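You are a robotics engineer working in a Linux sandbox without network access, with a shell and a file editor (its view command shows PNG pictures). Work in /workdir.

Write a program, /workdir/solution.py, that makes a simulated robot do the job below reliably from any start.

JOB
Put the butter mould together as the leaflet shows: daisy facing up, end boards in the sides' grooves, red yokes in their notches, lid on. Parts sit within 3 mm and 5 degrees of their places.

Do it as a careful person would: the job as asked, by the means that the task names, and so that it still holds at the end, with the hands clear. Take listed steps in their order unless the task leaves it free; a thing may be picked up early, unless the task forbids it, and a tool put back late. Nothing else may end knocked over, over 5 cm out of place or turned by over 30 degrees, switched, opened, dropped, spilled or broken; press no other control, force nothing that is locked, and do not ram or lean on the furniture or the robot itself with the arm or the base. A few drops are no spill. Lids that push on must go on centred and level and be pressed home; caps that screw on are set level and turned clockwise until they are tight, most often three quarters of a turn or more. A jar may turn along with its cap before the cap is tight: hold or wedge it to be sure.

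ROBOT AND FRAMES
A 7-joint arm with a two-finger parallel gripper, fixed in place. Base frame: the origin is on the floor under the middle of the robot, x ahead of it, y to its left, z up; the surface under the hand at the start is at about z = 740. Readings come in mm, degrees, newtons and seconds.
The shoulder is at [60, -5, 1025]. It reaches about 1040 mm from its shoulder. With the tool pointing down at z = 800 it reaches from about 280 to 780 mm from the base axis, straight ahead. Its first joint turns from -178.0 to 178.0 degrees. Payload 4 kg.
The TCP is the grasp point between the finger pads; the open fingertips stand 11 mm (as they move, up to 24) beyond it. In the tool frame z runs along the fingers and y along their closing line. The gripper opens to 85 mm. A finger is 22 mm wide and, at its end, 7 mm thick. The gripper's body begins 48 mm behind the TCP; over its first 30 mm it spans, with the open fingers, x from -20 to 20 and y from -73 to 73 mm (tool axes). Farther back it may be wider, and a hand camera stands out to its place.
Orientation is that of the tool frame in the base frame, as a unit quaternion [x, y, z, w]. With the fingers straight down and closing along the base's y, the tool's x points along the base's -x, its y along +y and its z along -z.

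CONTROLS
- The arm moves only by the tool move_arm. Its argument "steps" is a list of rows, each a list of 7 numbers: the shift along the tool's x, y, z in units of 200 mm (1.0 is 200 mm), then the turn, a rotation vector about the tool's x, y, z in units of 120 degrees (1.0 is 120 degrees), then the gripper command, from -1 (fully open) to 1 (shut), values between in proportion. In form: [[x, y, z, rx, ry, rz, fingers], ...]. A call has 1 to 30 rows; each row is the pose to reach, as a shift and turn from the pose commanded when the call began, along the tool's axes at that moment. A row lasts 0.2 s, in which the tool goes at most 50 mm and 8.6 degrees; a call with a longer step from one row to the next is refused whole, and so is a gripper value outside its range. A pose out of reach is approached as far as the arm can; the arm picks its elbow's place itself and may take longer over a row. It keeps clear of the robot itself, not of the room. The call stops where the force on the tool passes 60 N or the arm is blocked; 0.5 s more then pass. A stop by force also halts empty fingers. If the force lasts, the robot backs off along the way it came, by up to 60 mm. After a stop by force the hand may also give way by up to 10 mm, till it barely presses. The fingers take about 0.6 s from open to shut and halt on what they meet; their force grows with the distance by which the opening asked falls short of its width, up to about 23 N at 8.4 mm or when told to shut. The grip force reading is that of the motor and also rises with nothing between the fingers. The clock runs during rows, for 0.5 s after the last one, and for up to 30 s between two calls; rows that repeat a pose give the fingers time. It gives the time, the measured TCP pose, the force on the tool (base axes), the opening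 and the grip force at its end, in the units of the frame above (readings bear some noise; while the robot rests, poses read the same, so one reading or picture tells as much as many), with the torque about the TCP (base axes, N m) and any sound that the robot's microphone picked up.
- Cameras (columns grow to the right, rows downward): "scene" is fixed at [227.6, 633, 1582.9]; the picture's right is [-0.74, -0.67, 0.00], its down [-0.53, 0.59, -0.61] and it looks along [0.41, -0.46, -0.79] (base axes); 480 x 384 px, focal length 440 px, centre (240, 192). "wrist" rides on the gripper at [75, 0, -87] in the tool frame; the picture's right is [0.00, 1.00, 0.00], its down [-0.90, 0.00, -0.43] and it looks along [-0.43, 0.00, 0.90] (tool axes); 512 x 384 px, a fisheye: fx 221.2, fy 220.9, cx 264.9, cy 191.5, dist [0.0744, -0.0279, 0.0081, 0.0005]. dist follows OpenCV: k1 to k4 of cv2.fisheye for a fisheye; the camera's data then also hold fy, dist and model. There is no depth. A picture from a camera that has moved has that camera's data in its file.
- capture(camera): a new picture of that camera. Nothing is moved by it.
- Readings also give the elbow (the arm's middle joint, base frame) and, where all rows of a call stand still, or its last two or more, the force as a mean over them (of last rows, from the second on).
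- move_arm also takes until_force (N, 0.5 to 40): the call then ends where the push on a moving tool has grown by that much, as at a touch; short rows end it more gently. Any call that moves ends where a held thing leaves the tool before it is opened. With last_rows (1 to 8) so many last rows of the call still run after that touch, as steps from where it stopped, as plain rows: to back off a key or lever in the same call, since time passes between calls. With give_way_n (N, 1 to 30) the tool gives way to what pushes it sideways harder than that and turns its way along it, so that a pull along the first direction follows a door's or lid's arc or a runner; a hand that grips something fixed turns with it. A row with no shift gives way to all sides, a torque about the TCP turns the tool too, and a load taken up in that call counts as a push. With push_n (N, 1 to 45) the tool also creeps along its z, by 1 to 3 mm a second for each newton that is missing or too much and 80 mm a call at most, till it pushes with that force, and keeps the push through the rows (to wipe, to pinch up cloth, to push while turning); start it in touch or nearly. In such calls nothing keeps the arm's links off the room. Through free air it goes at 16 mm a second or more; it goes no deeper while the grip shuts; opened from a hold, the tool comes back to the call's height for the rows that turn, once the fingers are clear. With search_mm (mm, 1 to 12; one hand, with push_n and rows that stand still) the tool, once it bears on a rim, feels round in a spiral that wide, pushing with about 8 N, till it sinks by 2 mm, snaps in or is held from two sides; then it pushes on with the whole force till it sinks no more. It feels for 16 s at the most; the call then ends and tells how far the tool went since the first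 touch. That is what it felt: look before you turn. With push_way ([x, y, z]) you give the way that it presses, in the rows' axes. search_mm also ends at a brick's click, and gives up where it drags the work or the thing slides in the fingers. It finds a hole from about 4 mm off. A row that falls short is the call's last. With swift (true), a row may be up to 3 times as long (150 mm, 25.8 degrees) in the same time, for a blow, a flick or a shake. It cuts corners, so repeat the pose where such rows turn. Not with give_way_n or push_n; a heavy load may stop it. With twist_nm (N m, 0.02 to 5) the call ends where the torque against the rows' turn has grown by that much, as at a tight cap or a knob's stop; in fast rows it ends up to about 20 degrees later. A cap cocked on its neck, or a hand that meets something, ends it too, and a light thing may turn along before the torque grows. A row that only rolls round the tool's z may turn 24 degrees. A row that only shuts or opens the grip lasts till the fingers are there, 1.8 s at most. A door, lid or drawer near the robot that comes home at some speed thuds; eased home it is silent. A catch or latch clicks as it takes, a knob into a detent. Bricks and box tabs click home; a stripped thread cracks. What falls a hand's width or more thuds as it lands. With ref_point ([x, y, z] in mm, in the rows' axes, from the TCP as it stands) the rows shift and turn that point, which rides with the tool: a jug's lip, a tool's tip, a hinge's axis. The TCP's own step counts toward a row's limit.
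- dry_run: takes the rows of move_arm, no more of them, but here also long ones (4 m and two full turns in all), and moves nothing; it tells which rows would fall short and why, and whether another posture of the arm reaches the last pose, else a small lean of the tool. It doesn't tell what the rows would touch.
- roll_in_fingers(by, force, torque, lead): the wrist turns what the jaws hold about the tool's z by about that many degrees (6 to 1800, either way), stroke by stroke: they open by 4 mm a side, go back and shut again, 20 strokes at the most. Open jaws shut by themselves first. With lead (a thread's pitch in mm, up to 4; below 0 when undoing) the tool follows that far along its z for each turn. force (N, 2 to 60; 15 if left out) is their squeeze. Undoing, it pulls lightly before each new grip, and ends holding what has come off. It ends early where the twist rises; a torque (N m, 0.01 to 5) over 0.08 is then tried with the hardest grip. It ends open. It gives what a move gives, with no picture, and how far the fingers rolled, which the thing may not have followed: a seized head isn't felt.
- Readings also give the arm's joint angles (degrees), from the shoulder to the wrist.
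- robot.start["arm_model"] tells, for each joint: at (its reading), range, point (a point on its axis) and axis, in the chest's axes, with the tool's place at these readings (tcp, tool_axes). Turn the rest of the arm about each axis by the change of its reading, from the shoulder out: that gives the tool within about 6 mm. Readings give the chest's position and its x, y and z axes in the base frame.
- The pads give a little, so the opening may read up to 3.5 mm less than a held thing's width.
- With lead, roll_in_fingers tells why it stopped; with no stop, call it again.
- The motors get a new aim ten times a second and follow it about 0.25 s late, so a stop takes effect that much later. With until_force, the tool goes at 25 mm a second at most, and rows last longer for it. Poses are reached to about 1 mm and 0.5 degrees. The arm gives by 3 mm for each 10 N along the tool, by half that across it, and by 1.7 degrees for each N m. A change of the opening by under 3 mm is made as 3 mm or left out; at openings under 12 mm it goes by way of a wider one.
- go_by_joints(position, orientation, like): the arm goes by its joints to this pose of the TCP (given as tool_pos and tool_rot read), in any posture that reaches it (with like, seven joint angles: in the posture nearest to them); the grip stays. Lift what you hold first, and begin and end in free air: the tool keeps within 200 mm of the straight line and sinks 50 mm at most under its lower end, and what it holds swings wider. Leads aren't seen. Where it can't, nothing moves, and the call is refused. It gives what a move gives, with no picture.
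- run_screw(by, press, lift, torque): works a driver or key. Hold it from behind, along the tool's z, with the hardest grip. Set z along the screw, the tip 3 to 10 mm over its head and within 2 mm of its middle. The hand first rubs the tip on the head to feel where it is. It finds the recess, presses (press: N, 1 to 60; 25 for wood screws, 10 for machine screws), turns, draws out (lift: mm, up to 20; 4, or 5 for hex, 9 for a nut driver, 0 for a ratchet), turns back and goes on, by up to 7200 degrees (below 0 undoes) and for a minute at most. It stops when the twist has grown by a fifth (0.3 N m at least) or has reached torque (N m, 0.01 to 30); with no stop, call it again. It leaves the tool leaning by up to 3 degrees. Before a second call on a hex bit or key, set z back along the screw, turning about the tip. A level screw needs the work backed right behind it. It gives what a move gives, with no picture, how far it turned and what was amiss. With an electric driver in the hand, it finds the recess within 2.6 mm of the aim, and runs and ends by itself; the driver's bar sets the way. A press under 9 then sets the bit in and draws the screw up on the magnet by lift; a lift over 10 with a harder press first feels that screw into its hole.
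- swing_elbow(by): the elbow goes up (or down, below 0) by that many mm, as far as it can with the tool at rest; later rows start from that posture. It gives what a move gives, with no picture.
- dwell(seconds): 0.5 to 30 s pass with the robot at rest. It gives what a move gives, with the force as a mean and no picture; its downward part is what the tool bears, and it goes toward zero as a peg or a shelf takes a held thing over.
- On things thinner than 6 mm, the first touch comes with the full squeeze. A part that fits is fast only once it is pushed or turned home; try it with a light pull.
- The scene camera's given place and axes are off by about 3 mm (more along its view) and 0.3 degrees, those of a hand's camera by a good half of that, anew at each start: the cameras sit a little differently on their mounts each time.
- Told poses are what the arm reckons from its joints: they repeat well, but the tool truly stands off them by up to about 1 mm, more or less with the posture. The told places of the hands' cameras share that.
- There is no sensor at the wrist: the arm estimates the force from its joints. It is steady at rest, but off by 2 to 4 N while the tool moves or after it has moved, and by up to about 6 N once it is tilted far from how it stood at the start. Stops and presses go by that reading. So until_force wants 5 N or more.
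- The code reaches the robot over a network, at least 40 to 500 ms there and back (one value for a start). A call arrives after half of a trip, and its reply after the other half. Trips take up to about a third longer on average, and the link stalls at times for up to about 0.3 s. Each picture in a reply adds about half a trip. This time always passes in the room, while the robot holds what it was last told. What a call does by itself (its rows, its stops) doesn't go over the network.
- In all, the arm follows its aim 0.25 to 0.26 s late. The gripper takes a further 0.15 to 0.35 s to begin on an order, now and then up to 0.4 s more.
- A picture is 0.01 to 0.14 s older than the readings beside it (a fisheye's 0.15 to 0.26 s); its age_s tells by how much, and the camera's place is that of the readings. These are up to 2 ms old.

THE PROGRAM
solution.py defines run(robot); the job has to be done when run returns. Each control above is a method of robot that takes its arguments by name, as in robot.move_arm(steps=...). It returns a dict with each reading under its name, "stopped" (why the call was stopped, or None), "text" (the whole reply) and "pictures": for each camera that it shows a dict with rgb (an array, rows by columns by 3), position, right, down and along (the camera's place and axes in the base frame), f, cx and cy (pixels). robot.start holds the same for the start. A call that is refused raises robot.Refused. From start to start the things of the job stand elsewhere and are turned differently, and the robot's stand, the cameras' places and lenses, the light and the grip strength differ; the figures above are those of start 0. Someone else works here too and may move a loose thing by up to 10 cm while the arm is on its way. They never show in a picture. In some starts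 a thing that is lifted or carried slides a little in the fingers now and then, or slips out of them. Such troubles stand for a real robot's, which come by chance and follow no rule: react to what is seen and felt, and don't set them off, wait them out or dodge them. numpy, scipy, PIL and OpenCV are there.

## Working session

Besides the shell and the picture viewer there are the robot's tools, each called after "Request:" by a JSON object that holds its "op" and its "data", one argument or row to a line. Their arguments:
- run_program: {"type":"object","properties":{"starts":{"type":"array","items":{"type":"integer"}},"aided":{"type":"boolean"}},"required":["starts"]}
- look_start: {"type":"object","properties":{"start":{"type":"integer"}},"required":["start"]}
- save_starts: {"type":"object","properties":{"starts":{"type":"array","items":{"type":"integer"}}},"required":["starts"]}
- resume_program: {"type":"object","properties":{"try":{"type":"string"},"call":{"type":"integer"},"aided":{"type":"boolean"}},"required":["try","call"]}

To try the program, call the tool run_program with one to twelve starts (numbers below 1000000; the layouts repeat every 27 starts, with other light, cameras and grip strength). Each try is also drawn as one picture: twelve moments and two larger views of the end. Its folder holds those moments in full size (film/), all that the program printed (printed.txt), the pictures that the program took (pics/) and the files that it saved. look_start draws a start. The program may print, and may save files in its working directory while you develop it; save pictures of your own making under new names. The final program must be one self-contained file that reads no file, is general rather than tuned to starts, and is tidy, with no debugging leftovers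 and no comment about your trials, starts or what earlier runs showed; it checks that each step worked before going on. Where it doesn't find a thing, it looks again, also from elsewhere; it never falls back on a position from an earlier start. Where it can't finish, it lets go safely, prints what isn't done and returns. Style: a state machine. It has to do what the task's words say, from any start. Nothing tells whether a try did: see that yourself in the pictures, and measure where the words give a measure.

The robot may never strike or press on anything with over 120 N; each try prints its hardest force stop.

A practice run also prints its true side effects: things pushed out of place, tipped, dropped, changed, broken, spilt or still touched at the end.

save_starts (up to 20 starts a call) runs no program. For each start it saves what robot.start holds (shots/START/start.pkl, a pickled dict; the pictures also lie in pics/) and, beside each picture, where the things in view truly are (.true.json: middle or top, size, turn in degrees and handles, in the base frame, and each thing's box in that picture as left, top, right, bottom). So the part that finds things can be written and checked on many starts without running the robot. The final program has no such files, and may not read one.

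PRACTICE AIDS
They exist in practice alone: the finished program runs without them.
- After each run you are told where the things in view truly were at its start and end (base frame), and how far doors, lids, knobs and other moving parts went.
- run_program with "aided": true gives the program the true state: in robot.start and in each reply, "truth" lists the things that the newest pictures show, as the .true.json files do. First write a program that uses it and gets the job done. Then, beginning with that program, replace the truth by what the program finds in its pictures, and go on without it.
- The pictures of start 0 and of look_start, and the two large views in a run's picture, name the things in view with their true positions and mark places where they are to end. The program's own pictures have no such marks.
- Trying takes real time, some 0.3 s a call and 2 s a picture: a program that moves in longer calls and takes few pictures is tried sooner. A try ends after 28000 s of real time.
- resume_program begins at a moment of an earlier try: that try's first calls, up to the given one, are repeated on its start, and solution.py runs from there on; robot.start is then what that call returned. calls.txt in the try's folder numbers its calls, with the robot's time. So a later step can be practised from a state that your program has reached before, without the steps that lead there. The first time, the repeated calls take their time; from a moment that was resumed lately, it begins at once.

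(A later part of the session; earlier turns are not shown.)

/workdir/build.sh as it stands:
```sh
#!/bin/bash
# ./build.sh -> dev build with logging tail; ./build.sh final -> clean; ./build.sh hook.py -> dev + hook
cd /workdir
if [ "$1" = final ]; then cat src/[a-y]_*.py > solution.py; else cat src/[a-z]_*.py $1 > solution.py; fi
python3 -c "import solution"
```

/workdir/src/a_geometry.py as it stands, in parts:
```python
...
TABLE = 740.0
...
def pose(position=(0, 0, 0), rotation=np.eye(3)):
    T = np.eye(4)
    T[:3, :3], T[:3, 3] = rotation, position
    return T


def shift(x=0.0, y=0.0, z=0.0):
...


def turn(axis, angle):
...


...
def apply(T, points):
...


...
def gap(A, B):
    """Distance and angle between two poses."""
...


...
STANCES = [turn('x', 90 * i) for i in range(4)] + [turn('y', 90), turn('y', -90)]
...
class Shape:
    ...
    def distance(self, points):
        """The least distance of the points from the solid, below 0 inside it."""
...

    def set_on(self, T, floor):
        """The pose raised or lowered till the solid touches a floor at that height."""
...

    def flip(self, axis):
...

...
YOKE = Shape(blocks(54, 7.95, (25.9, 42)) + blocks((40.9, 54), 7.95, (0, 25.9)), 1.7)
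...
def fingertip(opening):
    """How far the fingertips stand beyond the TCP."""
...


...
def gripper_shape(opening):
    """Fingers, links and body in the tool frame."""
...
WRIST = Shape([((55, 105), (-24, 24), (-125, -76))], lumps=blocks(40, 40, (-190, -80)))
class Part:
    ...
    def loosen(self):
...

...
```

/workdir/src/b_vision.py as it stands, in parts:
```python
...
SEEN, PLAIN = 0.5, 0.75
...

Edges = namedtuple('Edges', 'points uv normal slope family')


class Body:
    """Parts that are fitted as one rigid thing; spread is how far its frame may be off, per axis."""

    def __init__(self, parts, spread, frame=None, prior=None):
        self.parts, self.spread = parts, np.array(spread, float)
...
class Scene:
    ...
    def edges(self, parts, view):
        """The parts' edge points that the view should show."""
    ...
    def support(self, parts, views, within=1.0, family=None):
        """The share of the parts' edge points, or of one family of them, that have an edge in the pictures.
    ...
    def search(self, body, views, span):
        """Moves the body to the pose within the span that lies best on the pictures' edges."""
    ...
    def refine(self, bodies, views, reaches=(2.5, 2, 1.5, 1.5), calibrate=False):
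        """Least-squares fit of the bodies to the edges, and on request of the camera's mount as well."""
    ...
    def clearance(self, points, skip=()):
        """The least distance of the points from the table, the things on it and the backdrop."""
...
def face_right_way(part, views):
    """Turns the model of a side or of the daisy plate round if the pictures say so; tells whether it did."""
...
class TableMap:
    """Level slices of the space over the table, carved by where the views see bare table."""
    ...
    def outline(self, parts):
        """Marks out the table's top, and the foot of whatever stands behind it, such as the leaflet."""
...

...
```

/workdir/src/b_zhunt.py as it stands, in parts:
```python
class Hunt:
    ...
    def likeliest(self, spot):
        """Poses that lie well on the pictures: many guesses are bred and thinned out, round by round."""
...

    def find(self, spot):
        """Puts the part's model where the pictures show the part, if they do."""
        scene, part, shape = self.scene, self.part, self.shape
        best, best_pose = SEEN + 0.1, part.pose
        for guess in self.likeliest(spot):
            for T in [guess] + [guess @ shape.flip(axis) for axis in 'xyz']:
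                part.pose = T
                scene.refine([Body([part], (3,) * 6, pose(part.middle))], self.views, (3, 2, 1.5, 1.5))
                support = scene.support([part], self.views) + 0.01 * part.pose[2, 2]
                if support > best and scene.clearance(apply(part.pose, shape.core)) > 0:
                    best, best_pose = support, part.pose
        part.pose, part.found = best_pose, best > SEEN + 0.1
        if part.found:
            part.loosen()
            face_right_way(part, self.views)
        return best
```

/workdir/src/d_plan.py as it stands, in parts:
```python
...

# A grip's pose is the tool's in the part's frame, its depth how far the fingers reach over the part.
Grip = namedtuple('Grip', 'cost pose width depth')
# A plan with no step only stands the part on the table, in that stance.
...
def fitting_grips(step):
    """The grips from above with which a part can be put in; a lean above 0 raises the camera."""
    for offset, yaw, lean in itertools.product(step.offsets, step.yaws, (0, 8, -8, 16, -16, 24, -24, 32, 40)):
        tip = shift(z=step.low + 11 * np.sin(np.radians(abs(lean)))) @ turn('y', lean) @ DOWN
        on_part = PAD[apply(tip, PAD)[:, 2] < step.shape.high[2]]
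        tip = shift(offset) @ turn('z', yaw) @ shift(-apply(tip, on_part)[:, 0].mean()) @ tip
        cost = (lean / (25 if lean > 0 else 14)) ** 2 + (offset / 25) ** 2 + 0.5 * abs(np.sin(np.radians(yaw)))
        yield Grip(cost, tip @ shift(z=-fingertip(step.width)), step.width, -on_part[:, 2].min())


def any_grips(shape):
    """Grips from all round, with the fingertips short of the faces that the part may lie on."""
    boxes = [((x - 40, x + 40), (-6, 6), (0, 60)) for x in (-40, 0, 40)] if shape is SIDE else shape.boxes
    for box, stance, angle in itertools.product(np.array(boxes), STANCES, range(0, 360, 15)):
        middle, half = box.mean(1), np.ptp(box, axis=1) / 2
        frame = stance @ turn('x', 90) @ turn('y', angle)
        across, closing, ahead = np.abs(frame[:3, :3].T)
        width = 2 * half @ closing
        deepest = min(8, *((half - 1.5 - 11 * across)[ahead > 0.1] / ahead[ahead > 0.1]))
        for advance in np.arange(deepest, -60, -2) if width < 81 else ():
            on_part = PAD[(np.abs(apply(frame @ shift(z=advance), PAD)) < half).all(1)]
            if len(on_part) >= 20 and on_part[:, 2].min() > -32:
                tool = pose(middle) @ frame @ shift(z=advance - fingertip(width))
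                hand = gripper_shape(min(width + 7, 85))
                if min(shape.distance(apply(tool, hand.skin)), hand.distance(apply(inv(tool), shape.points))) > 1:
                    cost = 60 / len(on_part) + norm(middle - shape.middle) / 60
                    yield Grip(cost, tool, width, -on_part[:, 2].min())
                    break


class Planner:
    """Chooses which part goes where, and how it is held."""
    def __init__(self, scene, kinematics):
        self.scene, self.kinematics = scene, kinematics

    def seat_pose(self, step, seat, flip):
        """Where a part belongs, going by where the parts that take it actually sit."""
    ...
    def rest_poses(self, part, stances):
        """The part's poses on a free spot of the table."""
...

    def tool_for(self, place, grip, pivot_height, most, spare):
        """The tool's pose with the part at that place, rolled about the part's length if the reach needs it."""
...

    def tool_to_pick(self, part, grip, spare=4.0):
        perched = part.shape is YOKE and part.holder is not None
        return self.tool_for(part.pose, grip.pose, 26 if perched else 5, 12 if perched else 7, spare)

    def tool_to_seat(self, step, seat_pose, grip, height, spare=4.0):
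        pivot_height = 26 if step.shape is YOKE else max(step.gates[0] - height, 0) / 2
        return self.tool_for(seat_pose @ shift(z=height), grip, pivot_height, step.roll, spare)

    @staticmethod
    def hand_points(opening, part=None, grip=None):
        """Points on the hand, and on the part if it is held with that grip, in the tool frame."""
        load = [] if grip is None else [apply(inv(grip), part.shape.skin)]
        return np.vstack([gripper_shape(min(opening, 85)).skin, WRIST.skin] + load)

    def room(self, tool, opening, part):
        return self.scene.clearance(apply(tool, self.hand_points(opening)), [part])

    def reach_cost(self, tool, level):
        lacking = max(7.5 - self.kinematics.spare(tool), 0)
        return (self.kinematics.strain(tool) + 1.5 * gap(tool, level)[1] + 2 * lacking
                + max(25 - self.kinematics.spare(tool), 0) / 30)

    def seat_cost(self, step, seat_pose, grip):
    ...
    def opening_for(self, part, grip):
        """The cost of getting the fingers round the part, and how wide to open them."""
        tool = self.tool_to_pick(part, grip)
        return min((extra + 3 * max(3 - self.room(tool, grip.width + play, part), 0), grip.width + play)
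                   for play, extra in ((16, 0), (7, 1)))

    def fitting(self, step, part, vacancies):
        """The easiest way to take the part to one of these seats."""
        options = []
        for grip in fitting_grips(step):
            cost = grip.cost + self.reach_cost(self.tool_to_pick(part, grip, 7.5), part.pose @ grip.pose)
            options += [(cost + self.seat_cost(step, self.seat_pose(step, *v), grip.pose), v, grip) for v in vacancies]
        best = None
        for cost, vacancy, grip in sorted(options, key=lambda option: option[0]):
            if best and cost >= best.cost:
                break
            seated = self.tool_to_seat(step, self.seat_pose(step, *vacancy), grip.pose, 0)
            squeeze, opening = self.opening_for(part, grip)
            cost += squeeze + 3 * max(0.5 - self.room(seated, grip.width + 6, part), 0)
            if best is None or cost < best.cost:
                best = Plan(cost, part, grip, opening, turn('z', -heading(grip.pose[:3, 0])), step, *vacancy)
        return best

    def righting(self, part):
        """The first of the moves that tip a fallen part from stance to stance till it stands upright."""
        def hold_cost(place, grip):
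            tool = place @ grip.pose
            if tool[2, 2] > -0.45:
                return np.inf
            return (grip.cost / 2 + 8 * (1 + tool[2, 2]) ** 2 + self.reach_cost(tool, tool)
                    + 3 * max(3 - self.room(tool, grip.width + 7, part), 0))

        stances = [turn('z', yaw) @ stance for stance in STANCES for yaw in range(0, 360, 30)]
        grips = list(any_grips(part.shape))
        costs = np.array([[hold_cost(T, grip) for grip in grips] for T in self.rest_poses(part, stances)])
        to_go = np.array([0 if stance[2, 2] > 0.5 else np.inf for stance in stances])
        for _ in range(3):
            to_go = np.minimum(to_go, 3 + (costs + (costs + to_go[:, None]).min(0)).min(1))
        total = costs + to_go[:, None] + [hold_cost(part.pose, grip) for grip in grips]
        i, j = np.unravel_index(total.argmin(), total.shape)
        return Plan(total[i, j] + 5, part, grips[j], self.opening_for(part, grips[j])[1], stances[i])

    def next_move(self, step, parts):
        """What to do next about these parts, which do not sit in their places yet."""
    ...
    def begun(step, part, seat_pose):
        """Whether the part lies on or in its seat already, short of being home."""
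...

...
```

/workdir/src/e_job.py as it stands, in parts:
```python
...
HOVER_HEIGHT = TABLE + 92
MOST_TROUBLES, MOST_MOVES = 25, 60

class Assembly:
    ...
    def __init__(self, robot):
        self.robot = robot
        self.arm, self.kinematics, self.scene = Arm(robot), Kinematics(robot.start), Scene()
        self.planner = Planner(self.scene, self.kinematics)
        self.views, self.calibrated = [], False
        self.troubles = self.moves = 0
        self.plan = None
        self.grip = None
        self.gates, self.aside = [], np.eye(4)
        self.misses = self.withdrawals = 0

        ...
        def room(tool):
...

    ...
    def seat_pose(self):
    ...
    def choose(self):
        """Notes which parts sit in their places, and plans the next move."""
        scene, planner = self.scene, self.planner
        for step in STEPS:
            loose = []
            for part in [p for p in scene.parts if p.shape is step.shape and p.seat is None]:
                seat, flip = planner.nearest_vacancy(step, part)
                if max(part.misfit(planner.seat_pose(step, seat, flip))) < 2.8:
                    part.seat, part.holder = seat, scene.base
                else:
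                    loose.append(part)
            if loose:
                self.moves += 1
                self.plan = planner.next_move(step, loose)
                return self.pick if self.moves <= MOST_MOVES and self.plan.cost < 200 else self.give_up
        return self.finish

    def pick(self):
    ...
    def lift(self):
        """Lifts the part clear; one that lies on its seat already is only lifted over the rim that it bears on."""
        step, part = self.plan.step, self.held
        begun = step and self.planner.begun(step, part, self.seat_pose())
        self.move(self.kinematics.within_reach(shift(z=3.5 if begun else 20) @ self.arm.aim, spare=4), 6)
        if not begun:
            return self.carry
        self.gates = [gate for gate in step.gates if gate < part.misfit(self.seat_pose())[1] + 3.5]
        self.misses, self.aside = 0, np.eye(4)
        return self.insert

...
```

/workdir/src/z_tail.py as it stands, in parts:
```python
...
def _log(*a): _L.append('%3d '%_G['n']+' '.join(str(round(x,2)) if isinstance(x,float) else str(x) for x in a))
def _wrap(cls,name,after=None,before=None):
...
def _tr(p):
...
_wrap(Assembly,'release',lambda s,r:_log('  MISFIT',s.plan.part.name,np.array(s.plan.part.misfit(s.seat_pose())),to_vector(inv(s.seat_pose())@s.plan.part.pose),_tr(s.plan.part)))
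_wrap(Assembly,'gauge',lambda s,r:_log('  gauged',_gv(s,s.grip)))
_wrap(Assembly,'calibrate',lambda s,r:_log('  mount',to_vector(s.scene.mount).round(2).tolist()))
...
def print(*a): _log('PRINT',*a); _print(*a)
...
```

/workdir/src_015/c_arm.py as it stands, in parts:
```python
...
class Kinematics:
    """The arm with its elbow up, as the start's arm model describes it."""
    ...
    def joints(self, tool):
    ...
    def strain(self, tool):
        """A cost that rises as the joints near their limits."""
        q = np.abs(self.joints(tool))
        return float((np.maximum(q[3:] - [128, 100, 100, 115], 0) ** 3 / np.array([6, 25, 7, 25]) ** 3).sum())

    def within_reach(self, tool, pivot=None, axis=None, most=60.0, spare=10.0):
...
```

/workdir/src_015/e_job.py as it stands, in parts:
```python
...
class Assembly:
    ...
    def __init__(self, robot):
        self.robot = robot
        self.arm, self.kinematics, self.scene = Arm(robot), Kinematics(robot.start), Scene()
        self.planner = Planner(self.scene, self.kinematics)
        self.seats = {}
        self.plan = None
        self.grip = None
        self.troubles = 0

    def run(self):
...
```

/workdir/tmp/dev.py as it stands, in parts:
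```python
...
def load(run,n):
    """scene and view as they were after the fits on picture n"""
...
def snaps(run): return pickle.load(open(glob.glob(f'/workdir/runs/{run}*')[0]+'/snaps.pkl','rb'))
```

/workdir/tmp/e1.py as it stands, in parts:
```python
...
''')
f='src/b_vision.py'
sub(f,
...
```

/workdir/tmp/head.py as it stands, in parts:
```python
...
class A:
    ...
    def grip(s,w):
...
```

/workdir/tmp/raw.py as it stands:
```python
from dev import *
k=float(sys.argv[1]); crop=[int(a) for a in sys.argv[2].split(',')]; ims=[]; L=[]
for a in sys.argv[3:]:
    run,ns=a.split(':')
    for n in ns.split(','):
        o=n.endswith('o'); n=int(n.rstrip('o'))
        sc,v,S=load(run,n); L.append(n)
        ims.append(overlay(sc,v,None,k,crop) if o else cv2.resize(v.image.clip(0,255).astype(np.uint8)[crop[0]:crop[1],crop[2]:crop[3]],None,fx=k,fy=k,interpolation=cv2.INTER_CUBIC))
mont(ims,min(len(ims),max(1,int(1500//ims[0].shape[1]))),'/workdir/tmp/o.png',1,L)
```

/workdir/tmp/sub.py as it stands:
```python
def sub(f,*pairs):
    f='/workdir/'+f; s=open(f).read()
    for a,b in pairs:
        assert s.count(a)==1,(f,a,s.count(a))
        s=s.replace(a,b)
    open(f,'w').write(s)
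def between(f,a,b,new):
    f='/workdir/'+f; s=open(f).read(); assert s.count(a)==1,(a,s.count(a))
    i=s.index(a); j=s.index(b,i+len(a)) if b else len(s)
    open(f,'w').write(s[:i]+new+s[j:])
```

```bash
cd /workdir/tmp; python3 - <<'E'
from sub import *
between('src/b_zhunt.py','''    def find(self, spot):''',None,'''    def judge(self, guess, span=0.0):
        """Fits the part from that guess; gives its support, less for cutting into other things, and its pose."""
        scene, part = self.scene, self.part
        part.pose = guess
        body = Body([part], (3,) * 6, guess @ pose(self.shape.middle))
        if span:
            scene.search(body, self.views, (span,) * 6)
        scene.refine([body], self.views, (3, 2, 1.5, 1.5))
        overlap = max(-scene.clearance(apply(part.pose, self.shape.core)), 0)
        return Fit(scene.support([part], self.views) - 0.1 * overlap + 0.01 * part.pose[2, 2], part.pose)

    def find(self, spot):
        """Puts the part's model where the pictures show the part, if they do."""
        part, last = self.part, self.part.pose
        flips = [np.eye(4)] + [self.shape.flip(axis) for axis in 'xyz']
        best = best_of(self.judge(guess @ flip) for guess in self.likeliest(spot) for flip in flips)
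        for _ in range(3):
            best = best_of([best] + [self.judge(best.pose @ flip, 4) for flip in flips])
        part.pose, part.found = last, best.support > SEEN + 0.1
        if part.found:
            part.pose = best.pose
            part.loosen()
            face_right_way(part, self.views)
        return best.support


''')
sub('src/b_vision.py',('''Edges = namedtuple('Edges', 'points uv normal slope family')
''','''Edges = namedtuple('Edges', 'points uv normal slope family')
Fit = namedtuple('Fit', 'support pose')


def best_of(fits):
    return max(fits, key=lambda fit: fit.support)
'''))
sub('src/z_tail.py',("_wrap(Assembly,'gauge',lambda","_wrap(Hunt,'find',lambda s,r,spot:_log('  HUNT',s.part.name,float(r),s.part.middle,'up',s.part.pose[2,:3],_tr(s.part)))\n_wrap(Scene,'belied',lambda s,r,p,v:_log('  belied',p.name,r,s.support([p],v,1.5),max([len(s.edges([p],w).uv) for w in v]+[0])/len(p.shape.points)))\n_wrap(Assembly,'gauge',lambda"))
E
cat > t5.py <<'E'
from dev import *
import time
st=pickle.load(open('/workdir/shots/22/start.pkl','rb')); kin=Kinematics(st)
run='016_start22'; ns=sorted(snaps(run)); V=[load(run,n)[1] for n in ns]; sc=load(run,ns[-1])[0]; sc.table=TableMap(V); sc.table.outline(sc.known); pl=Planner(sc,kin)
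for part,stance,xy,yaw in [(sc.ends[0],1,(560,-150),20),(sc.sides[0],1,(520,380),50),(sc.sides[0],3,(520,-300),-20),(sc.yokes[0],1,(560,-150),100),(sc.yokes[0],2,(560,-150),10),(sc.daisy,2,(560,-150),60),(sc.lid,2,(560,-150),60)]:
    T0=part.pose; part.pose=part.shape.set_on(shift(*xy)@turn('z',yaw)@STANCES[stance],TABLE); print(part.name,len(list(any_grips(part.shape))))
    for k in range(5):
        t0=time.time(); p=pl.righting(part); t=part.pose@p.grip.pose; R=pl.rest_poses(part,[p.stance])[0]; u=R@p.grip.pose
        print('  ',part.pose[2,:3].round(),'->',R[2,:3].round(),'cost %.1f'%p.cost,'w',p.grip.width.round(),'d',p.grip.depth,'gc %.1f'%p.grip.cost,'tilts',np.degrees(np.arccos([-t[2,2],-u[2,2]])).round(),kin.joints(t)[4:].round(),kin.joints(u)[4:].round(),'room %.1f'%pl.room(t,p.grip.width+7,part),'%.1f'%pl.room(u,p.grip.width+7,part),round(time.time()-t0),flush=True)
        part.pose=R
        if R[2,2]>.9: break
    part.pose=T0
E
(python3 t4.py 015_start26 | grep -v '^\[' > b.txt & python3 t5.py; wait); cat b.txt
```

```text
end board 128
   [0. 1. 0.] -> [0. 0. 1.] cost 11.7 w 64.0 d 9.0 gc 3.0 tilts [45. 45.] [-26. 107. -35.] [  43.   69. -143.] room 3.4 26.5 2
side 264
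   [0. 1. 0.] -> [-1.  0.  0.] cost 14.5 w 60.0 d 12.0 gc 1.1 tilts [30. 60.] [-106.    9.  122.] [-74.  64. -23.] room 5.1 40.0 6
   [-1.  0.  0.] -> [0. 0. 1.] cost 8.2 w 12.0 d 30.0 gc 0.3 tilts [45. 45.] [109.  37.  23.] [  42.   71. -142.] room 40.0 37.1 4
side 264
   [ 0. -1. -0.] -> [1. 0. 0.] cost 17.8 w 60.0 d 12.0 gc 1.1 tilts [30. 60.] [  4. 101.   7.] [  49.   85. -144.] room 5.1 40.0 6
   [1. 0. 0.] -> [0. 0. 1.] cost 9.9 w 12.0 d 30.0 gc 0.3 tilts [30. 60.] [ -0. 105.  -0.] [-48.  84. 147.] room 40.0 31.5 5
yoke 176
   [0. 1. 0.] -> [-1.  0.  0.] cost 15.2 w 16.0 d 19.5 gc 1.0 tilts [45. 45.] [-31.  96. 139.] [118.  40.  12.] room 3.7 40.0 3
   [-1.  0.  0.] -> [0. 0. 1.] cost 8.6 w 16.0 d 19.5 gc 0.9 tilts [45. 45.] [28. 97. 35.] [  43.   69. -142.] room 40.0 29.6 2
yoke 176
   [ 0.  0. -1.] -> [-1.  0.  0.] cost 15.8 w 16.0 d 16.5 gc 0.9 tilts [30. 60.] [-109.   19.  144.] [-50.  82. -33.] room 3.7 14.6 3
   [-1.  0.  0.] -> [0. 0. 1.] cost 8.1 w 16.0 d 16.5 gc 0.9 tilts [60. 30.] [48. 84. 34.] [-55.  37. 126.] room 14.6 29.6 4
daisy plate 96
   [ 0.  0. -1.] -> [-1.  0.  0.] cost 14.4 w 54.0 d 13.5 gc 0.8 tilts [30. 60.] [-43.  47. 128.] [-49.  83. -33.] room 5.0 11.7 1
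   [-1.  0.  0.] -> [0. 0. 1.] cost 8.3 w 54.0 d 13.5 gc 0.8 tilts [60. 30.] [49. 83. 33.] [  59.   35. -131.] room 11.7 5.0 1
lid 150
   [ 0.  0. -1.] -> [-1.  0.  0.] cost 14.8 w 54.0 d 12.0 gc 1.4 tilts [30. 60.] [-40.  50. 124.] [-48.  85. -34.] room 40.0 23.7 3
   [-1.  0.  0.] -> [0. 0. 1.] cost 8.2 w 30.0 d 15.0 gc 1.0 tilts [60. 30.] [48. 85. 34.] [  54.   37. -125.] room 24.3 36.1 3
015_start26 5 daisy plate sup 0.93 [0.61 0.61 0.6 ] err [ 0.15 -0.99  1.07] tilt 15 15
015_start26 2 side sup 0.81 [0.37 0.37 0.36] err [ 0.24 -0.98 -0.57] tilt 90 92
015_start26 3 side sup 0.84 [0.52 0.52 0.51] err [-0.05 -0.44  0.12] tilt 0 0
015_start26 7 end board sup 0.92 [1.02 1.01 1.  ] err [ 0.1  -0.55  0.41] tilt 90 88
015_start26 8 end board sup 0.82 [0.86 0.86 0.85] err [ 0.52 -0.44  1.1 ] tilt 90 90
```

```bash
cd /workdir/tmp; python3 - <<'E'
from sub import *
sub('src/d_plan.py',('''                hand = gripper_shape(min(width + 7, 85))
                if min(shape.distance(apply(tool, hand.skin)), hand.distance(apply(inv(tool), shape.points))) > 1:
''','''                hand, load = gripper_shape(min(width + 7, 85)), apply(inv(tool), shape.points)
                if min(shape.distance(apply(tool, hand.skin)), hand.distance(load), WRIST.distance(load) - 5) > 1:
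'''))
E
cat > ../ev <<'E'
#!/usr/bin/env python3
import sys,glob,re
for d in sorted(sum((glob.glob(f'/workdir/runs/{a}*') for a in sys.argv[1:]),[])):
    out=[]; name=''; slid=0; worst=0
    for l in open(d+'/log.txt').read().split('\n'):
        l=re.sub(' +',' ',l).strip().replace('[ ','['); w=l.split(' ')
        if len(w)<3: continue
        vec=lambda k=0:[float(x) for x in re.findall(r'\[([^\]]*)\]',l)[k].replace(',',' ').split()]
        if w[1]=='PLAN':
            name=w[2]+('P' if '91, 0' in l else ''); slid=0; c=float(w[w.index('cost')+1])
            if c>4: out.append(f'{name}{"TIP" if "TIP" in l else ""}:c{c:.0f}@{w[0]}')
        if w[1]=='STATE' and w[2] in('withdraw','set_down','give_up'): out.append(w[2]+'@'+w[0])
        if w[1]=='held' and abs(vec()[2]-slid)>1.2: slid=vec()[2]; out.append(f'{name}:slid{slid}@{w[0]}')
        if w[1]=='SINK' and w[3]=='False': out.append(f'{name}:miss{w[2]}@{w[0]}')
        if w[1]=='HUNT' or w[1]=='belied' and 'True' in l: out.append(' '.join(w[1:5]))
        if w[1]=='MISFIT': worst=max(worst,*vec())
        if w[1]=='PRINT': out.append('"'+' '.join(w[2:])[:70].replace('The butter mould is assembled.','OK')+'"@'+w[0])
    print(d.split('/')[-1],' '.join(out),'worst',worst)
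E
cd ..; ./build.sh
```

```text
(no output)
```

Request:
{"op": "run_program", "data": {
  "starts": [7,14,24,25],
  "aided": true
}}

```text
start 7: the program ran to its end; ended at 390 s after 226 calls; force stops 0; side effects: none; picture: runs/017_start7/film.png
truly, at the start (base frame, mm): mould base middle [577.0, 205.0, 756.0], turned -76.0 degrees; daisy plate middle [430.0, -96.0, 747.0], turned -93.0 degrees; grooved side middle [636.0, 487.0, 776.0], turned -81.0 degrees; end board middle [629.0, 17.0, 771.0], turned -83.0 degrees; locking yoke middle [393.0, 245.0, 761.0], turned -138.0 degrees; grooved side middle [695.0, 496.0, 776.0], turned -81.0 degrees; end board middle [683.0, 24.0, 771.0], turned -83.0 degrees; locking yoke middle [472.0, 453.0, 761.0], turned -88.0 degrees; mould lid middle [695.0, -172.0, 764.0], turned 143.0 degrees; wide drying stand middle [666.0, 491.0, 748.0], turned -81.0 degrees
truly, at the end (base frame, mm): mould base middle [577.0, 205.0, 756.0], turned -76.0 degrees; grooved side middle [545.0, 197.0, 786.0], turned -76.0 degrees; locking yoke middle [598.0, 129.0, 805.0], turned -166.0 degrees; grooved side middle [610.0, 213.0, 786.0], turned 104.0 degrees; end board middle [592.0, 149.0, 790.0], turned 14.0 degrees; locking yoke middle [559.0, 281.0, 805.0], turned -166.0 degrees; mould lid middle [577.0, 204.0, 828.0], turned 104.0 degrees; narrow drying stand middle [656.0, 20.0, 748.0], turned -83.0 degrees
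The butter mould is assembled.

start 14: the program ran to its end; ended at 508 s after 266 calls; force stops 0; side effects: none; picture: runs/017_start14/film.png
truly, at the start (base frame, mm): mould base middle [606.0, 59.0, 756.0], turned -34.0 degrees; daisy plate middle [514.0, -223.0, 747.0], turned 152.0 degrees; grooved side middle [720.0, 400.0, 776.0], turned -99.0 degrees; end board middle [684.0, -138.0, 771.0], turned -99.0 degrees; locking yoke middle [511.0, 298.0, 761.0], turned -84.0 degrees; grooved side middle [780.0, 391.0, 776.0], turned -99.0 degrees; end board middle [739.0, -147.0, 771.0], turned -99.0 degrees; locking yoke middle [685.0, 225.0, 761.0], turned -168.0 degrees; mould lid middle [704.0, -258.0, 764.0], turned -157.0 degrees; narrow drying stand middle [711.0, -143.0, 748.0], turned -99.0 degrees
truly, at the end (base frame, mm): mould base middle [606.0, 59.0, 756.0], turned -34.0 degrees; grooved side middle [588.0, 31.0, 786.0], turned -34.0 degrees; locking yoke middle [671.0, 15.0, 805.0], turned -123.0 degrees; grooved side middle [625.0, 88.0, 786.0], turned 146.0 degrees; locking yoke middle [542.0, 102.0, 805.0], turned -123.0 degrees; mould lid middle [607.0, 60.0, 828.0], turned 146.0 degrees; narrow drying stand middle [711.0, -143.0, 748.0], turned -99.0 degrees
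carry: the daisy plate has slipped out of the fingers
The butter mould is assembled.

start 24: the program ran to its end; ended at 414 s after 246 calls; force stops 0; side effects: none; picture: runs/017_start24/film.png
truly, at the start (base frame, mm): mould base middle [537.0, 103.0, 756.0], turned 34.0 degrees; daisy plate middle [451.0, -127.0, 747.0], turned 164.0 degrees; grooved side middle [677.0, 376.0, 776.0], turned -87.0 degrees; end board middle [690.0, -111.0, 771.0], turned -80.0 degrees; locking yoke middle [481.0, 361.0, 761.0], turned -30.0 degrees; grooved side middle [737.0, 378.0, 776.0], turned -87.0 degrees; end board middle [744.0, -102.0, 771.0], turned -80.0 degrees; locking yoke middle [562.0, 273.0, 761.0], turned -18.0 degrees; mould lid middle [722.0, -318.0, 764.0], turned -93.0 degrees; narrow drying stand middle [717.0, -107.0, 748.0], turned -80.0 degrees
truly, at the end (base frame, mm): mould base middle [537.0, 103.0, 756.0], turned 34.0 degrees; grooved side middle [555.0, 75.0, 786.0], turned 34.0 degrees; locking yoke middle [472.0, 60.0, 805.0], turned -57.0 degrees; grooved side middle [518.0, 131.0, 786.0], turned -146.0 degrees; locking yoke middle [602.0, 146.0, 805.0], turned -57.0 degrees; mould lid middle [538.0, 103.0, 828.0], turned 34.0 degrees; narrow drying stand middle [717.0, -107.0, 748.0], turned -80.0 degrees
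The butter mould is assembled.

start 25: the program ran to its end; ended at 1564 s after 796 calls; force stops 0; side effects: none; picture: runs/017_start25/film.png
truly, at the start (base frame, mm): mould base middle [634.0, 185.0, 756.0], turned -26.0 degrees; daisy plate middle [405.0, 66.0, 747.0], turned -57.0 degrees; grooved side middle [661.0, 476.0, 776.0], turned -61.0 degrees; end board middle [628.0, 11.0, 771.0], turned -111.0 degrees; locking yoke middle [430.0, 501.0, 761.0], turned 66.0 degrees; grooved side middle [713.0, 505.0, 776.0], turned -61.0 degrees; end board middle [679.0, -8.0, 771.0], turned -111.0 degrees; locking yoke middle [535.0, 500.0, 761.0], turned -94.0 degrees; mould lid middle [615.0, -106.0, 764.0], turned -2.0 degrees; narrow drying stand middle [654.0, 2.0, 748.0], turned -111.0 degrees
truly, at the end (base frame, mm): mould base middle [634.0, 185.0, 756.0], turned -26.0 degrees; daisy plate middle [634.0, 185.0, 771.0], turned 154.0 degrees; grooved side middle [649.0, 215.0, 786.0], turned 154.0 degrees; end board middle [628.0, 11.0, 771.0], turned -111.0 degrees; locking yoke middle [430.0, 501.0, 761.0], turned 66.0 degrees; grooved side middle [713.0, 505.0, 776.0], turned -61.0 degrees; end board middle [679.0, -8.0, 771.0], turned -111.0 degrees; locking yoke middle [535.0, 500.0, 761.0], turned -94.0 degrees; mould lid middle [615.0, -106.0, 764.0], turned -2.0 degrees; narrow drying stand middle [654.0, 2.0, 748.0], turned -111.0 degrees
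pick: the fingers do not get round the side
pick: the fingers do not get round the side
pick: the fingers do not get round the side
pick: the fingers do not get round the side
pick: the fingers do not get round the side
pick: the fingers do not get round the side
pick: the fingers do not get round the side
pick: the fingers do not get round the side
pick: the fingers do not get round the side
pick: the fingers do not get round the side
pick: the fingers do not get round the side
pick: the fingers do not get round the side
pick: the fingers do not get round the side
pick: the fingers do not get round the side
pick: the fingers do not get round the side
pick: the fingers do not get round the side
pick: the fingers do not get round the side
pick: the fingers do not get round the side
pick: the fingers do not get round the side
pick: the fingers do not get round the side
pick: the fingers do not get round the side
pick: the fingers do not get round the side
pick: the fingers do not get round the side
pick: the fingers do not get round the side
pick: the fingers do not get round the side
Not in place: side, end board, end board, yoke, yoke, lid
```

```bash
cd /workdir; ./ev 017
```

```text
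017_start14 "carry: the daisy plate has slipped out of the fingers"@38 HUNT daisy plate 0.97 side:slid7.6@118 end:slid12.2@138 "OK"@266 worst 0.8
017_start24 side:miss-1.5@83 withdraw@83 yoke:miss2.5@176 yoke:slid-1.4@178 yoke:miss2.5@215 "OK"@246 worst 0.9
017_start25 side:c10@49 side:c113@70 "pick: the fingers do not get round the side"@75 side:c112@100 "pick: the fingers do not get round the side"@105 side:c113@130 "pick: the fingers do not get round the side"@135 side:c115@160 "pick: the fingers do not get round the side"@165 side:c113@190 "pick: the fingers do not get round the side"@195 side:c112@220 "pick: the fingers do not get round the side"@225 side:c112@250 "pick: the fingers do not get round the side"@255 side:c113@280 "pick: the fingers do not get round the side"@285 side:c114@310 "pick: the fingers do not get round the side"@315 side:c113@340 "pick: the fingers do not get round the side"@345 side:c113@370 "pick: the fingers do not get round the side"@375 side:c113@400 "pick: the fingers do not get round the side"@405 side:c112@430 "pick: the fingers do not get round the side"@435 side:c113@460 "pick: the fingers do not get round the side"@465 side:c114@490 "pick: the fingers do not get round the side"@495 side:c114@520 "pick: the fingers do not get round the side"@525 side:c114@550 "pick: the fingers do not get round the side"@555 side:c114@580 "pick: the fingers do not get round the side"@585 side:c113@610 "pick: the fingers do not get round the side"@615 side:c114@640 "pick: the fingers do not get round the side"@645 side:c115@670 "pick: the fingers do not get round the side"@675 side:c113@700 "pick: the fingers do not get round the side"@705 side:c112@730 "pick: the fingers do not get round the side"@735 side:c114@760 "pick: the fingers do not get round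 the side"@765 side:c113@790 "pick: the fingers do not get round the side"@795 give_up@795 "Not in place: side, end board, end board, yoke, yoke, lid"@796 worst 0.8
017_start7 end:slid4.5@121 "OK"@226 worst 1.2
```

```bash
cd /workdir; ./lg 017_start24 76 92 1 | grep -v STATE | cut -c1-135; ./lg 017_start24 160 184 | grep -v STATE| cut -c1-135
```

```text
 76 . move 18 161.6 [501.2, 118.7, 888.0] F [1.2, 0.8, -1.4] w 11.9 q [-15 24 -30 121 10 16 14] 
 77 held True [ 0.1 -0.1 0. 0. 0.1 -0. ] ERR [-0.2 0.4 0.3] tilt 0 est 0.4
 77 rest base 3 0.85 [537.6 102.9 739.7] 33.5
 77 sight True [-0.2 0.9 75.6 0.4 0. 0.1]
 78 . move 7 164.1 [499.9, 119.9, 841.3] F [0.7, 0.6, -1.7] w 11.9 q [-10 29 -24 124 12 6 12] 
 79 . move 5 165.7 [499.7, 120.0, 824.1] F [-0.1, -0.6, -2.1] w 11.9 q [ -7 31 -21 125 13 3 12] 
 80 held True [ 0.4 0.1 0. 0. 0.2 -0. ] ERR [0.4 0.7 0.6] tilt 0 est 0.3
 80 rest base 3 0.94 [538. 102.6 740. ] 33.45
 80 sight True [ 0.1 -1.7 11.6 -0.2 0.2 0.2]
 81 . move 2 167.2 [499.8, 118.9, 821.8] F [1.0, 0.1, -1.0] w 11.9 q [ -7 32 -21 125 13 3 12] 
 82 . move 4 168.7 [500.1, 119.0, 817.3] F [-2.8, -0.6, -2.4] w 11.9 q [ -6 32 -19 125 13 2 12] 
 82 SINK 4.5 True [ 0.5 -0.1 4.7 0.1 0.1 -0.3] F [-2.8, -0.6, -2.4]
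 83 . move 4 170.1 [499.9, 118.5, 815.8] F [-5.1, -4.6, 6.1] w 11.9 q [ -6 32 -19 126 13 1 12] 
 83 SINK -1.5 False [ 0.8 0.2 3.3 0.2 0.2 -0.2] F [-5.1, -4.6, 6.1]
 84 . move 17 174.1 [500.9, 119.4, 888.4] F [0.3, 0.3, -1.2] w 11.9 q [-14 24 -29 121 9 16 14] 
 85 . move 11 176.9 [588.9, -14.5, 888.1] F [-0.9, 0.4, -1.2] w 11.9 q [-36 35 -37 104 11 28 32] 
 86 gauged [ 0.4 0.3 -0.5 0.1 1.6 -0.1]
 87 . move 11 180.3 [501.1, 119.5, 888.4] F [0.4, 0.8, -2.3] w 11.9 q [-14 24 -30 119 12 19 12] 
 88 held True [ 0.5 -0. -0.4 0.1 1.6 -0. ] ERR [0.3 0.5 1. ] tilt 0 est 0.1
 88 rest base 3 0.85 [537.8 103. 739.8] 33.46
 88 sight True [ 0.1 0. 76.2 0. -0.1 0.1]
 89 . move 7 182.7 [500.0, 120.6, 842.1] F [1.3, 0.0, -1.0] w 11.9 q [ -8 29 -23 122 15 10 9] 
 90 . move 5 184.3 [500.1, 120.5, 824.0] F [0.7, -1.0, -1.7] w 11.9 q [ -6 31 -20 123 15 6 9] 
 91 held True [ 0.8 0.7 -0.4 0.1 1.7 -0. ] ERR [0.1 1.2 0.7] tilt 0 est 0.0
 91 rest base 3 0.94 [538.3 102.7 740.1] 33.43
 91 sight True [ 0.3 -1.2 11.6 -0. -0. 0.1]
 92 . move 2 185.8 [500.6, 119.4, 821.8] F [1.0, 0.0, -3.4] w 11.9 q [ -6 32 -20 124 16 6 9] 
160 SINK 22.5 True [ 0.2 0.2 22.4 0.1 -0.1 -0.2] F [-0.2, 0.4, -0.2]
162 SINK -1.5 True [ 0.3 0.3 -0. 0.1 -0.1 -0.2] F [-0.5, 0.4, 1.8]
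166 rest base 7 0.9 [537.8 103.1 740.3] 33.71
166 MISFIT yoke [0.9 0.6] [ 0.7 0.2 0.4 0. 0.2 -0. ] ERR [1.1 0.3 0.8] tilt 0 est 0.2
166 PLAN yoke [462.8 52.2 811.8] (-78, 0, 44, 90) cost 0.0 lean 0 x 0 open 32 roll 0.0 0.0 j7 -64 -65
169 rest yoke 1 0.96 [463. 52.5 790.6] -56.96
174 held True [-0. 0.2 -0.1 0. -0.1 0. ] ERR [0.7 0.4 0.6] tilt 0 est 0.4
174 rest base 6 0.9 [538. 103. 739.8] 33.61
174 sight True [ 0.9 -11.8 10.7 0.5 -0.1 0.1]
176 SINK 2.5 False [-0.1 0.6 5.4 0.2 0.3 0.1] F [-1.9, 0.1, 4.0]
178 held True [-0.1 0.2 -1.4 0.1 -0.4 -0. ] ERR [0.2 0.3 2. ] tilt 1 est 0.4
178 rest base 6 0.92 [537.7 103. 740.6] 33.73
178 sight True [-0.2 0.3 10.3 0.1 0.4 -0.1]
180 SINK 2.5 True [ 0.4 -0.3 1.7 -0. -0.1 -0.1] F [-0.1, -0.1, 0.3]
181 SINK -1.5 True [ 1. -0.1 0.8 -0. -0.4 -0.1] F [-1.2, 0.3, 5.6]
```

Request:
{"op": "save_starts", "data": {
  "starts": [52,79]
}}

```text
shots/52: start.pkl, pics/000_scene.true.json, pics/000_wrist.true.json
shots/79: start.pkl, pics/000_scene.true.json, pics/000_wrist.true.json
```

```bash
cd /workdir; python3 - <<'E'
import json,glob
for s in (25,52,79):
    T=json.load(open(glob.glob(f'/workdir/shots/{s}/**/*scene*.true.json',recursive=True)[0])); T=T if isinstance(T,list) else T.get('things',T)
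    print(s,[(t['centre'][:2],t['yaw']) for t in T[:3]])
E
```

```text
25 [([634.0, 185.0], -26.0), ([405.0, 66.0], -57.0), ([661.0, 476.0], -61.0)]
52 [([634.0, 185.0], -26.0), ([405.0, 65.0], -57.0), ([661.0, 476.0], -61.0)]
79 [([634.0, 185.0], -26.0), ([405.0, 66.0], -57.0), ([661.0, 476.0], -61.0)]
```

```bash
cd /workdir/tmp; python3 - <<'E'
from sub import *
sub('src/d_plan.py',
('''# A grip's pose is the tool's in the part's frame, its depth how far the fingers reach over the part.
Grip = namedtuple('Grip', 'cost pose width depth')''','''# pose: the tool's in the part's frame; depth: how far the fingers reach over the part; roll: by how much the
# closing fingers may tip the part towards the robot.
Grip = namedtuple('Grip', 'cost pose width depth roll')'''),
('''        yield Grip(cost, tip @ shift(z=-fingertip(step.width)), step.width, -on_part[:, 2].min())
''','''        yield Grip(cost, tip @ shift(z=-fingertip(step.width)), step.width, -on_part[:, 2].min(),
                   20 if step.width < 20 else 7)
'''),
("yield Grip(cost, tool, width, -on_part[:, 2].min())","yield Grip(cost, tool, width, -on_part[:, 2].min(), 0)"),
("        self.scene, self.kinematics = scene, kinematics\n","        self.scene, self.kinematics = scene, kinematics\n        self.tried = []\n"),
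('''    def tool_to_pick(self, part, grip, spare=4.0):
        perched = part.shape is YOKE and part.holder is not None
        return self.tool_for(part.pose, grip.pose, 26 if perched else 5, 12 if perched else 7, spare)
''','''    @staticmethod
    def bearing_height(part):
        return 26 if part.shape is YOKE and part.holder is not None else 3

    def tool_to_pick(self, part, grip, spare=4.0):
        return self.tool_for(part.pose, grip.pose, self.bearing_height(part), grip.roll, spare)
'''),
('''        return min((extra + 3 * max(3 - self.room(tool, grip.width + play, part), 0), grip.width + play)
                   for play, extra in ((16, 0), (7, 1)))
''','''        askew = np.tan(np.radians(gap(tool, part.pose @ grip.pose)[1]))
        least = grip.width + 7 + 2 * askew * (part.shape.high[2] - self.bearing_height(part))
        return min((extra + 3 * max(3 - self.room(tool, opening, part), 0), opening)
                   for opening, extra in ((least + 9, 0), (least, 1)))

    def staleness(self, part, grip):
        """A cost that grows with each time that this grip has been tried."""
        return 0.3 * sum(plan.part is part and np.allclose(plan.grip.pose, grip.pose) for plan in self.tried) ** 2
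'''),
('''            cost = grip.cost + self.reach_cost(self.tool_to_pick(part, grip, 7.5), part.pose @ grip.pose)
''','''            cost = (grip.cost + self.staleness(part, grip)
                    + self.reach_cost(self.tool_to_pick(part, grip, 7.5), part.pose @ grip.pose))
'''),
("[hold_cost(part.pose, grip) for grip in grips]","[hold_cost(part.pose, grip) + self.staleness(part, grip) for grip in grips]"))
sub('src/c_arm.py',('''        """A cost that rises as the joints near their limits."""
        q = np.abs(self.joints(tool))
        return float((np.maximum(q[3:] - [128, 100, 100, 115], 0) ** 3 / np.array([6, 25, 7, 25]) ** 3).sum())
''','''        """A cost that rises as the joints near their limits, or the wrist comes straight."""
        q = np.abs(self.joints(tool))
        beyond = np.r_[(q[3:] - [128, 100, 100, 115]) / [6, 25, 7, 25], (20 - q[5]) / 18]
        return float((np.maximum(beyond, 0) ** 3).sum())
'''))
sub('src/e_job.py',("        self.troubles = self.moves = 0\n","        self.troubles = 0\n"),
('''                self.moves += 1
                self.plan = planner.next_move(step, loose)
                return self.pick if self.moves <= MOST_MOVES and self.plan.cost < 200 else self.give_up
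''','''                self.plan = planner.next_move(step, loose)
                planner.tried.append(self.plan)
                return self.pick if len(planner.tried) <= MOST_MOVES and self.plan.cost < MOST_COST else self.give_up
'''),("MOST_TROUBLES, MOST_MOVES = 25, 60","MOST_TROUBLES, MOST_MOVES, MOST_COST = 16, 50, 80"),
('''        begun = step and self.planner.begun(step, part, self.seat_pose())
''','''        begun = step and self.planner.begun(step, part, self.seat_pose())
        tipped = gap(part.pose @ self.grip, self.arm.aim)[1] > 8
'''),('''        if not begun:
            return self.carry
''','''        if not begun:
            return self.gauge if tipped else self.carry
'''))
E
cd ..; sed -i "s/print(d.split('\/')\[-1\],' '.join(out),/print(d.split('\/')[-1],' '.join(out)[:900],/" ev; ./build.sh
```

```text
(no output)
```

Request:
{"op": "run_program", "data": {
  "starts": [25,22],
  "aided": true
}}

```text
start 25: the program ran to its end; ended at 424 s after 257 calls; force stops 0; side effects: none; picture: runs/019_start25/film.png
truly, at the start (base frame, mm): mould base middle [634.0, 185.0, 756.0], turned -26.0 degrees; daisy plate middle [405.0, 66.0, 747.0], turned -57.0 degrees; grooved side middle [661.0, 476.0, 776.0], turned -61.0 degrees; end board middle [628.0, 11.0, 771.0], turned -111.0 degrees; locking yoke middle [430.0, 501.0, 761.0], turned 66.0 degrees; grooved side middle [713.0, 505.0, 776.0], turned -61.0 degrees; end board middle [679.0, -8.0, 771.0], turned -111.0 degrees; locking yoke middle [535.0, 500.0, 761.0], turned -94.0 degrees; mould lid middle [615.0, -106.0, 764.0], turned -2.0 degrees; narrow drying stand middle [654.0, 2.0, 748.0], turned -111.0 degrees
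truly, at the end (base frame, mm): mould base middle [634.0, 185.0, 756.0], turned -26.0 degrees; grooved side middle [649.0, 216.0, 786.0], turned 154.0 degrees; locking yoke middle [565.0, 220.0, 805.0], turned 64.0 degrees; grooved side middle [619.0, 155.0, 786.0], turned -26.0 degrees; locking yoke middle [705.0, 151.0, 805.0], turned -116.0 degrees; mould lid middle [635.0, 185.0, 828.0], turned -26.0 degrees; narrow drying stand middle [654.0, 2.0, 748.0], turned -111.0 degrees
pick: the daisy plate is not where it was
The butter mould is assembled.

start 22: the program ran to its end; ended at 423 s after 262 calls; force stops 0; side effects: none; picture: runs/019_start22/film.png
truly, at the start (base frame, mm): mould base middle [685.0, 178.0, 756.0], turned 3.0 degrees; daisy plate middle [511.0, -5.0, 747.0], turned -106.0 degrees; grooved side middle [704.0, 401.0, 776.0], turned -53.0 degrees; end board middle [624.0, 26.0, 771.0], turned -116.0 degrees; locking yoke middle [337.0, 237.0, 761.0], turned 96.0 degrees; grooved side middle [752.0, 438.0, 776.0], turned -53.0 degrees; end board middle [674.0, 1.0, 771.0], turned -116.0 degrees; locking yoke middle [442.0, 151.0, 761.0], turned 121.0 degrees; mould lid middle [729.0, -243.0, 764.0], turned -26.0 degrees; narrow drying stand middle [649.0, 13.0, 748.0], turned -116.0 degrees
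truly, at the end (base frame, mm): mould base middle [685.0, 178.0, 756.0], turned 3.0 degrees; grooved side middle [686.0, 144.0, 786.0], turned 3.0 degrees; end board middle [627.0, 176.0, 789.0], turned -88.0 degrees; locking yoke middle [607.0, 174.0, 805.0], turned -88.0 degrees; grooved side middle [684.0, 212.0, 786.0], turned -177.0 degrees; locking yoke middle [763.0, 182.0, 805.0], turned -88.0 degrees; mould lid middle [684.0, 178.0, 828.0], turned 3.0 degrees; narrow drying stand middle [649.0, 13.0, 748.0], turned -116.0 degrees
The butter mould is assembled.
```

```bash
cd /workdir; ./ev 018; ./lg 018_start25 70 84 1 | grep -v STATE | cut -c1-135
```

```text
awk: fatal: cannot open file `/workdir/runs/018_start25/log.txt' for reading: No such file or directory
```

```bash
cd /workdir; sed -i "s/for d in sorted(sum((glob.glob(f'\/workdir\/runs\/{a}\*') for a in sys.argv\[1:\]),\[\])):/for d in sorted(sum((glob.glob(f'\/workdir\/runs\/{a}*') for a in sys.argv[1:] or [max(glob.glob('\/workdir\/runs\/*')).split('\/')[-1][:3]]),[])):/" ev; ./ev; ./lg 019_start25 | grep -E 'PLAN side|gauged|belied' | cut -c1-150;  ./lg 019_start25 94 102 1 | grep -v STATE | cut -c1-135
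```

```text
019_start22 daisy:slid1.5@39 side:c9@49 side:c26@68 side:slid3.1@80 end:slid4.8@122 yokeP:slid2.1@146 withdraw@182 yokeP:slid1.6@187 yokeP:miss-1.5@194 withdraw@194 yokeP:miss-1.5@206 withdraw@206 yoke:miss2.5@232 "OK"@262 worst 1.0
019_start25 "pick: the daisy plate is not where it was"@32 side:c10@76 side:c27@97 side:slid-1.4@108 end:slid4.9@127 yokeP:slid5.4@210 "OK"@257 worst 0.8
 21 belied side False 0.92 0.5
 21 belied side False 0.9 0.49
 21 belied end board False 0.96 0.65
 21 belied end board False 0.92 0.65
 57 belied side False 0.92 0.5
 57 belied side False 0.91 0.5
 57 belied end board False 0.95 0.65
 57 belied end board False 0.96 0.65
 76 PLAN side [660.7 476.4 776.5] (0, 34, 16, 180) cost 9.6 lean 24 x 4 open 37.59 roll 4.81 0.0 j7 94 -79
 97 PLAN side [713.3 505.4 776.4] (0, -34, 16, 0) cost 26.86 lean -16 x 2 open 61.23 roll 16.25 0.0 j7 -86 -34
106 gauged [-1.1 0.3 -1.4 0. -0.4 0. ]
 94 . move 2 188.3 [646.6, 216.6, 812.9] F [1.4, 1.4, 0.5] w 12.1 q [ 37 48 12 84 19 36 -70] 
 95 . move 1 189.5 [647.6, 216.7, 812.8] F [2.5, 0.3, -0.9] w 19.1 q [ 37 48 12 84 19 36 -70] 
 96 . move 8 191.6 [628.4, 225.5, 860.1] F [0.8, 0.3, -0.8] w 19.1 q [ 39 43 12 85 18 41 -70] 
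 97 rest base 3 0.96 [633.9 184.6 740.5] -26.4
 97 MISFIT side [0.3 0.5] [-0.3 -0. 0.2 0. 0.2 0. ] ERR [0.6 0.3 0.6] tilt 0 est 0.2
 97 PLAN side [713.3 505.4 776.4] (0, -34, 16, 0) cost 26.86 lean -16 x 2 open 61.23 roll 16.25 0.0 j7 -86 -34
 98 . move 1 193.7 [628.5, 225.7, 860.2] F [1.1, 0.4, -1.0] w 61.6 q [ 39 43 12 85 18 41 -70] 
 99 . move 16 197.5 [695.9, 476.4, 848.4] F [-0.8, 1.7, 0.1] w 61.6 q [ 30 69 -3 28 -13 67 -86] 
100 rest side 1 0.83 [713. 504. 746.] -61.22
101 . move 3 198.9 [696.8, 481.0, 833.0] F [-1.1, 2.3, -0.6] w 61.6 q [ 30 71 -3 28 -14 65 -86] 
102 . move 9 201.2 [701.4, 495.0, 799.7] F [0.6, 1.2, -0.1] w 61.6 q [ 31 76 -3 23 -14 66 -87] 
```

```bash
cd /workdir; ./lg 019_start22 172 222 | grep -v -E 'STATE|rest base' | cut -c1-125; cd tmp; python3 raw.py 1.5 130,330,140,390 019_start22:181o,184o,187o,190o,197o,203o
```

```text
172 MISFIT yoke [0.7 0.2] [ 0.3 -0.2 0.1 -0.4 0. -0.4] ERR [-0.9 0.7 0.1] tilt 0 est 0.4
172 PLAN yoke [441.2 151. 761.3] (91, 0, 50, 90) cost 2.63 lean 24 x -4 open 32.0 roll 0.0 0.0 j7 -135 87
175 rest yoke 1 1.0 [441.4 150.5 740.6] -58.98
182 held False [-0. 0.3 0. -0. -0. 0.1] ERR [-1.4 0.6 5.3] tilt 6 est 0.2
182 sight False [ 0.3 -0.3 42.4 -0.2 -0.1 -0.1]
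185 gauged [-1.6 -0. 1.7 -0. 2.4 0.1]
187 held True [-1.7 0.3 1.6 -0.1 2.4 0.2] ERR [-1.8 0.5 2.8] tilt 3 est 0.4
187 sight True [-1.1 -1.3 42. -0.4 0.1 -0. ]
190 held True [-1.6 0.2 1.7 -0.1 2.4 0.2] ERR [-2.1 0.1 2.3] tilt 4 est 0.0
190 sight True [ 0.3 1. 29.8 -0.1 -0.1 0.1]
192 SINK 22.5 True [-0.3 0.2 22.5 -0.1 -0.1 0.1] F [-0.9, 0.5, -0.7]
194 SINK -1.5 False [-0.8 -0.7 2.8 -0.3 0.5 0. ] F [-2.7, 2.1, 5.2]
197 gauged [-1.4 0. 2.1 -0.1 2.5 0.4]
199 held True [-1.5 0.1 2.1 -0.1 2.5 0.4] ERR [-1.2 0.1 1.9] tilt 2 est 0.7
199 sight True [ 0.4 -0. 41.5 -0.8 0.1 -0.1]
202 held True [-1.6 0.1 2. -0.1 2.5 0.4] ERR [-1.3 0.4 1.7] tilt 1 est 0.3
202 sight True [ 0.9 -0.9 29.8 -0.3 0.1 0. ]
204 SINK 22.5 True [ 0.1 -0.3 22.5 0.2 -0.2 0.1] F [0.4, 0.7, -1.4]
206 SINK -1.5 False [-0.5 -0.3 2.7 -0.1 0.1 -0.1] F [-3.5, 0.5, 5.2]
209 gauged [-1.6 -0.1 2.3 -0.2 2.5 0.4]
211 held True [-1.5 -0.2 2.3 -0.2 2.5 0.4] ERR [-2. 0.8 1.3] tilt 1 est 0.7
211 sight True [-1.1 -1.2 42.1 -0.7 0.2 -0.5]
214 held True [-1.4 -0.1 2.3 -0.2 2.5 0.4] ERR [-1. 1.2 1.3] tilt 2 est 0.2
214 sight True [ 0.4 -0. 28.9 -0.3 -0. 0.2]
216 SINK 22.5 True [ 0.1 -0.2 23. -0.4 -0.1 0.2] F [-1.3, 1.9, -2.1]
218 SINK -1.5 True [-0.9 -0.2 2.2 -0.1 0.1 0. ] F [-1.8, 1.9, 3.4]
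222 MISFIT yoke [0.6 0.1] [-0.4 -0. -0. 0. 0. 0.5] ERR [-0.4 1.4 -0.3] tilt 0 est 0.2
222 PLAN yoke [774.6 181.6 810.7] (78, 0, 44, 90) cost 1.94 lean 24 x -5 open 32.0 roll 0.0 0.0 j7 88 90Traceback (most recent call last):
  File "/workdir/tmp/raw.py", line 7, in <module>
    sc,v,S=load(run,n); L.append(n)
           ~~~~^^^^^^^
  File "/workdir/tmp/dev.py", line 18, in load
    d=glob.glob(f'/workdir/runs/{run}*')[0]; A=pickle.load(open(d+'/snaps.pkl','rb')); S=A[n]
                                                                                         ~^^^
KeyError: 181
```

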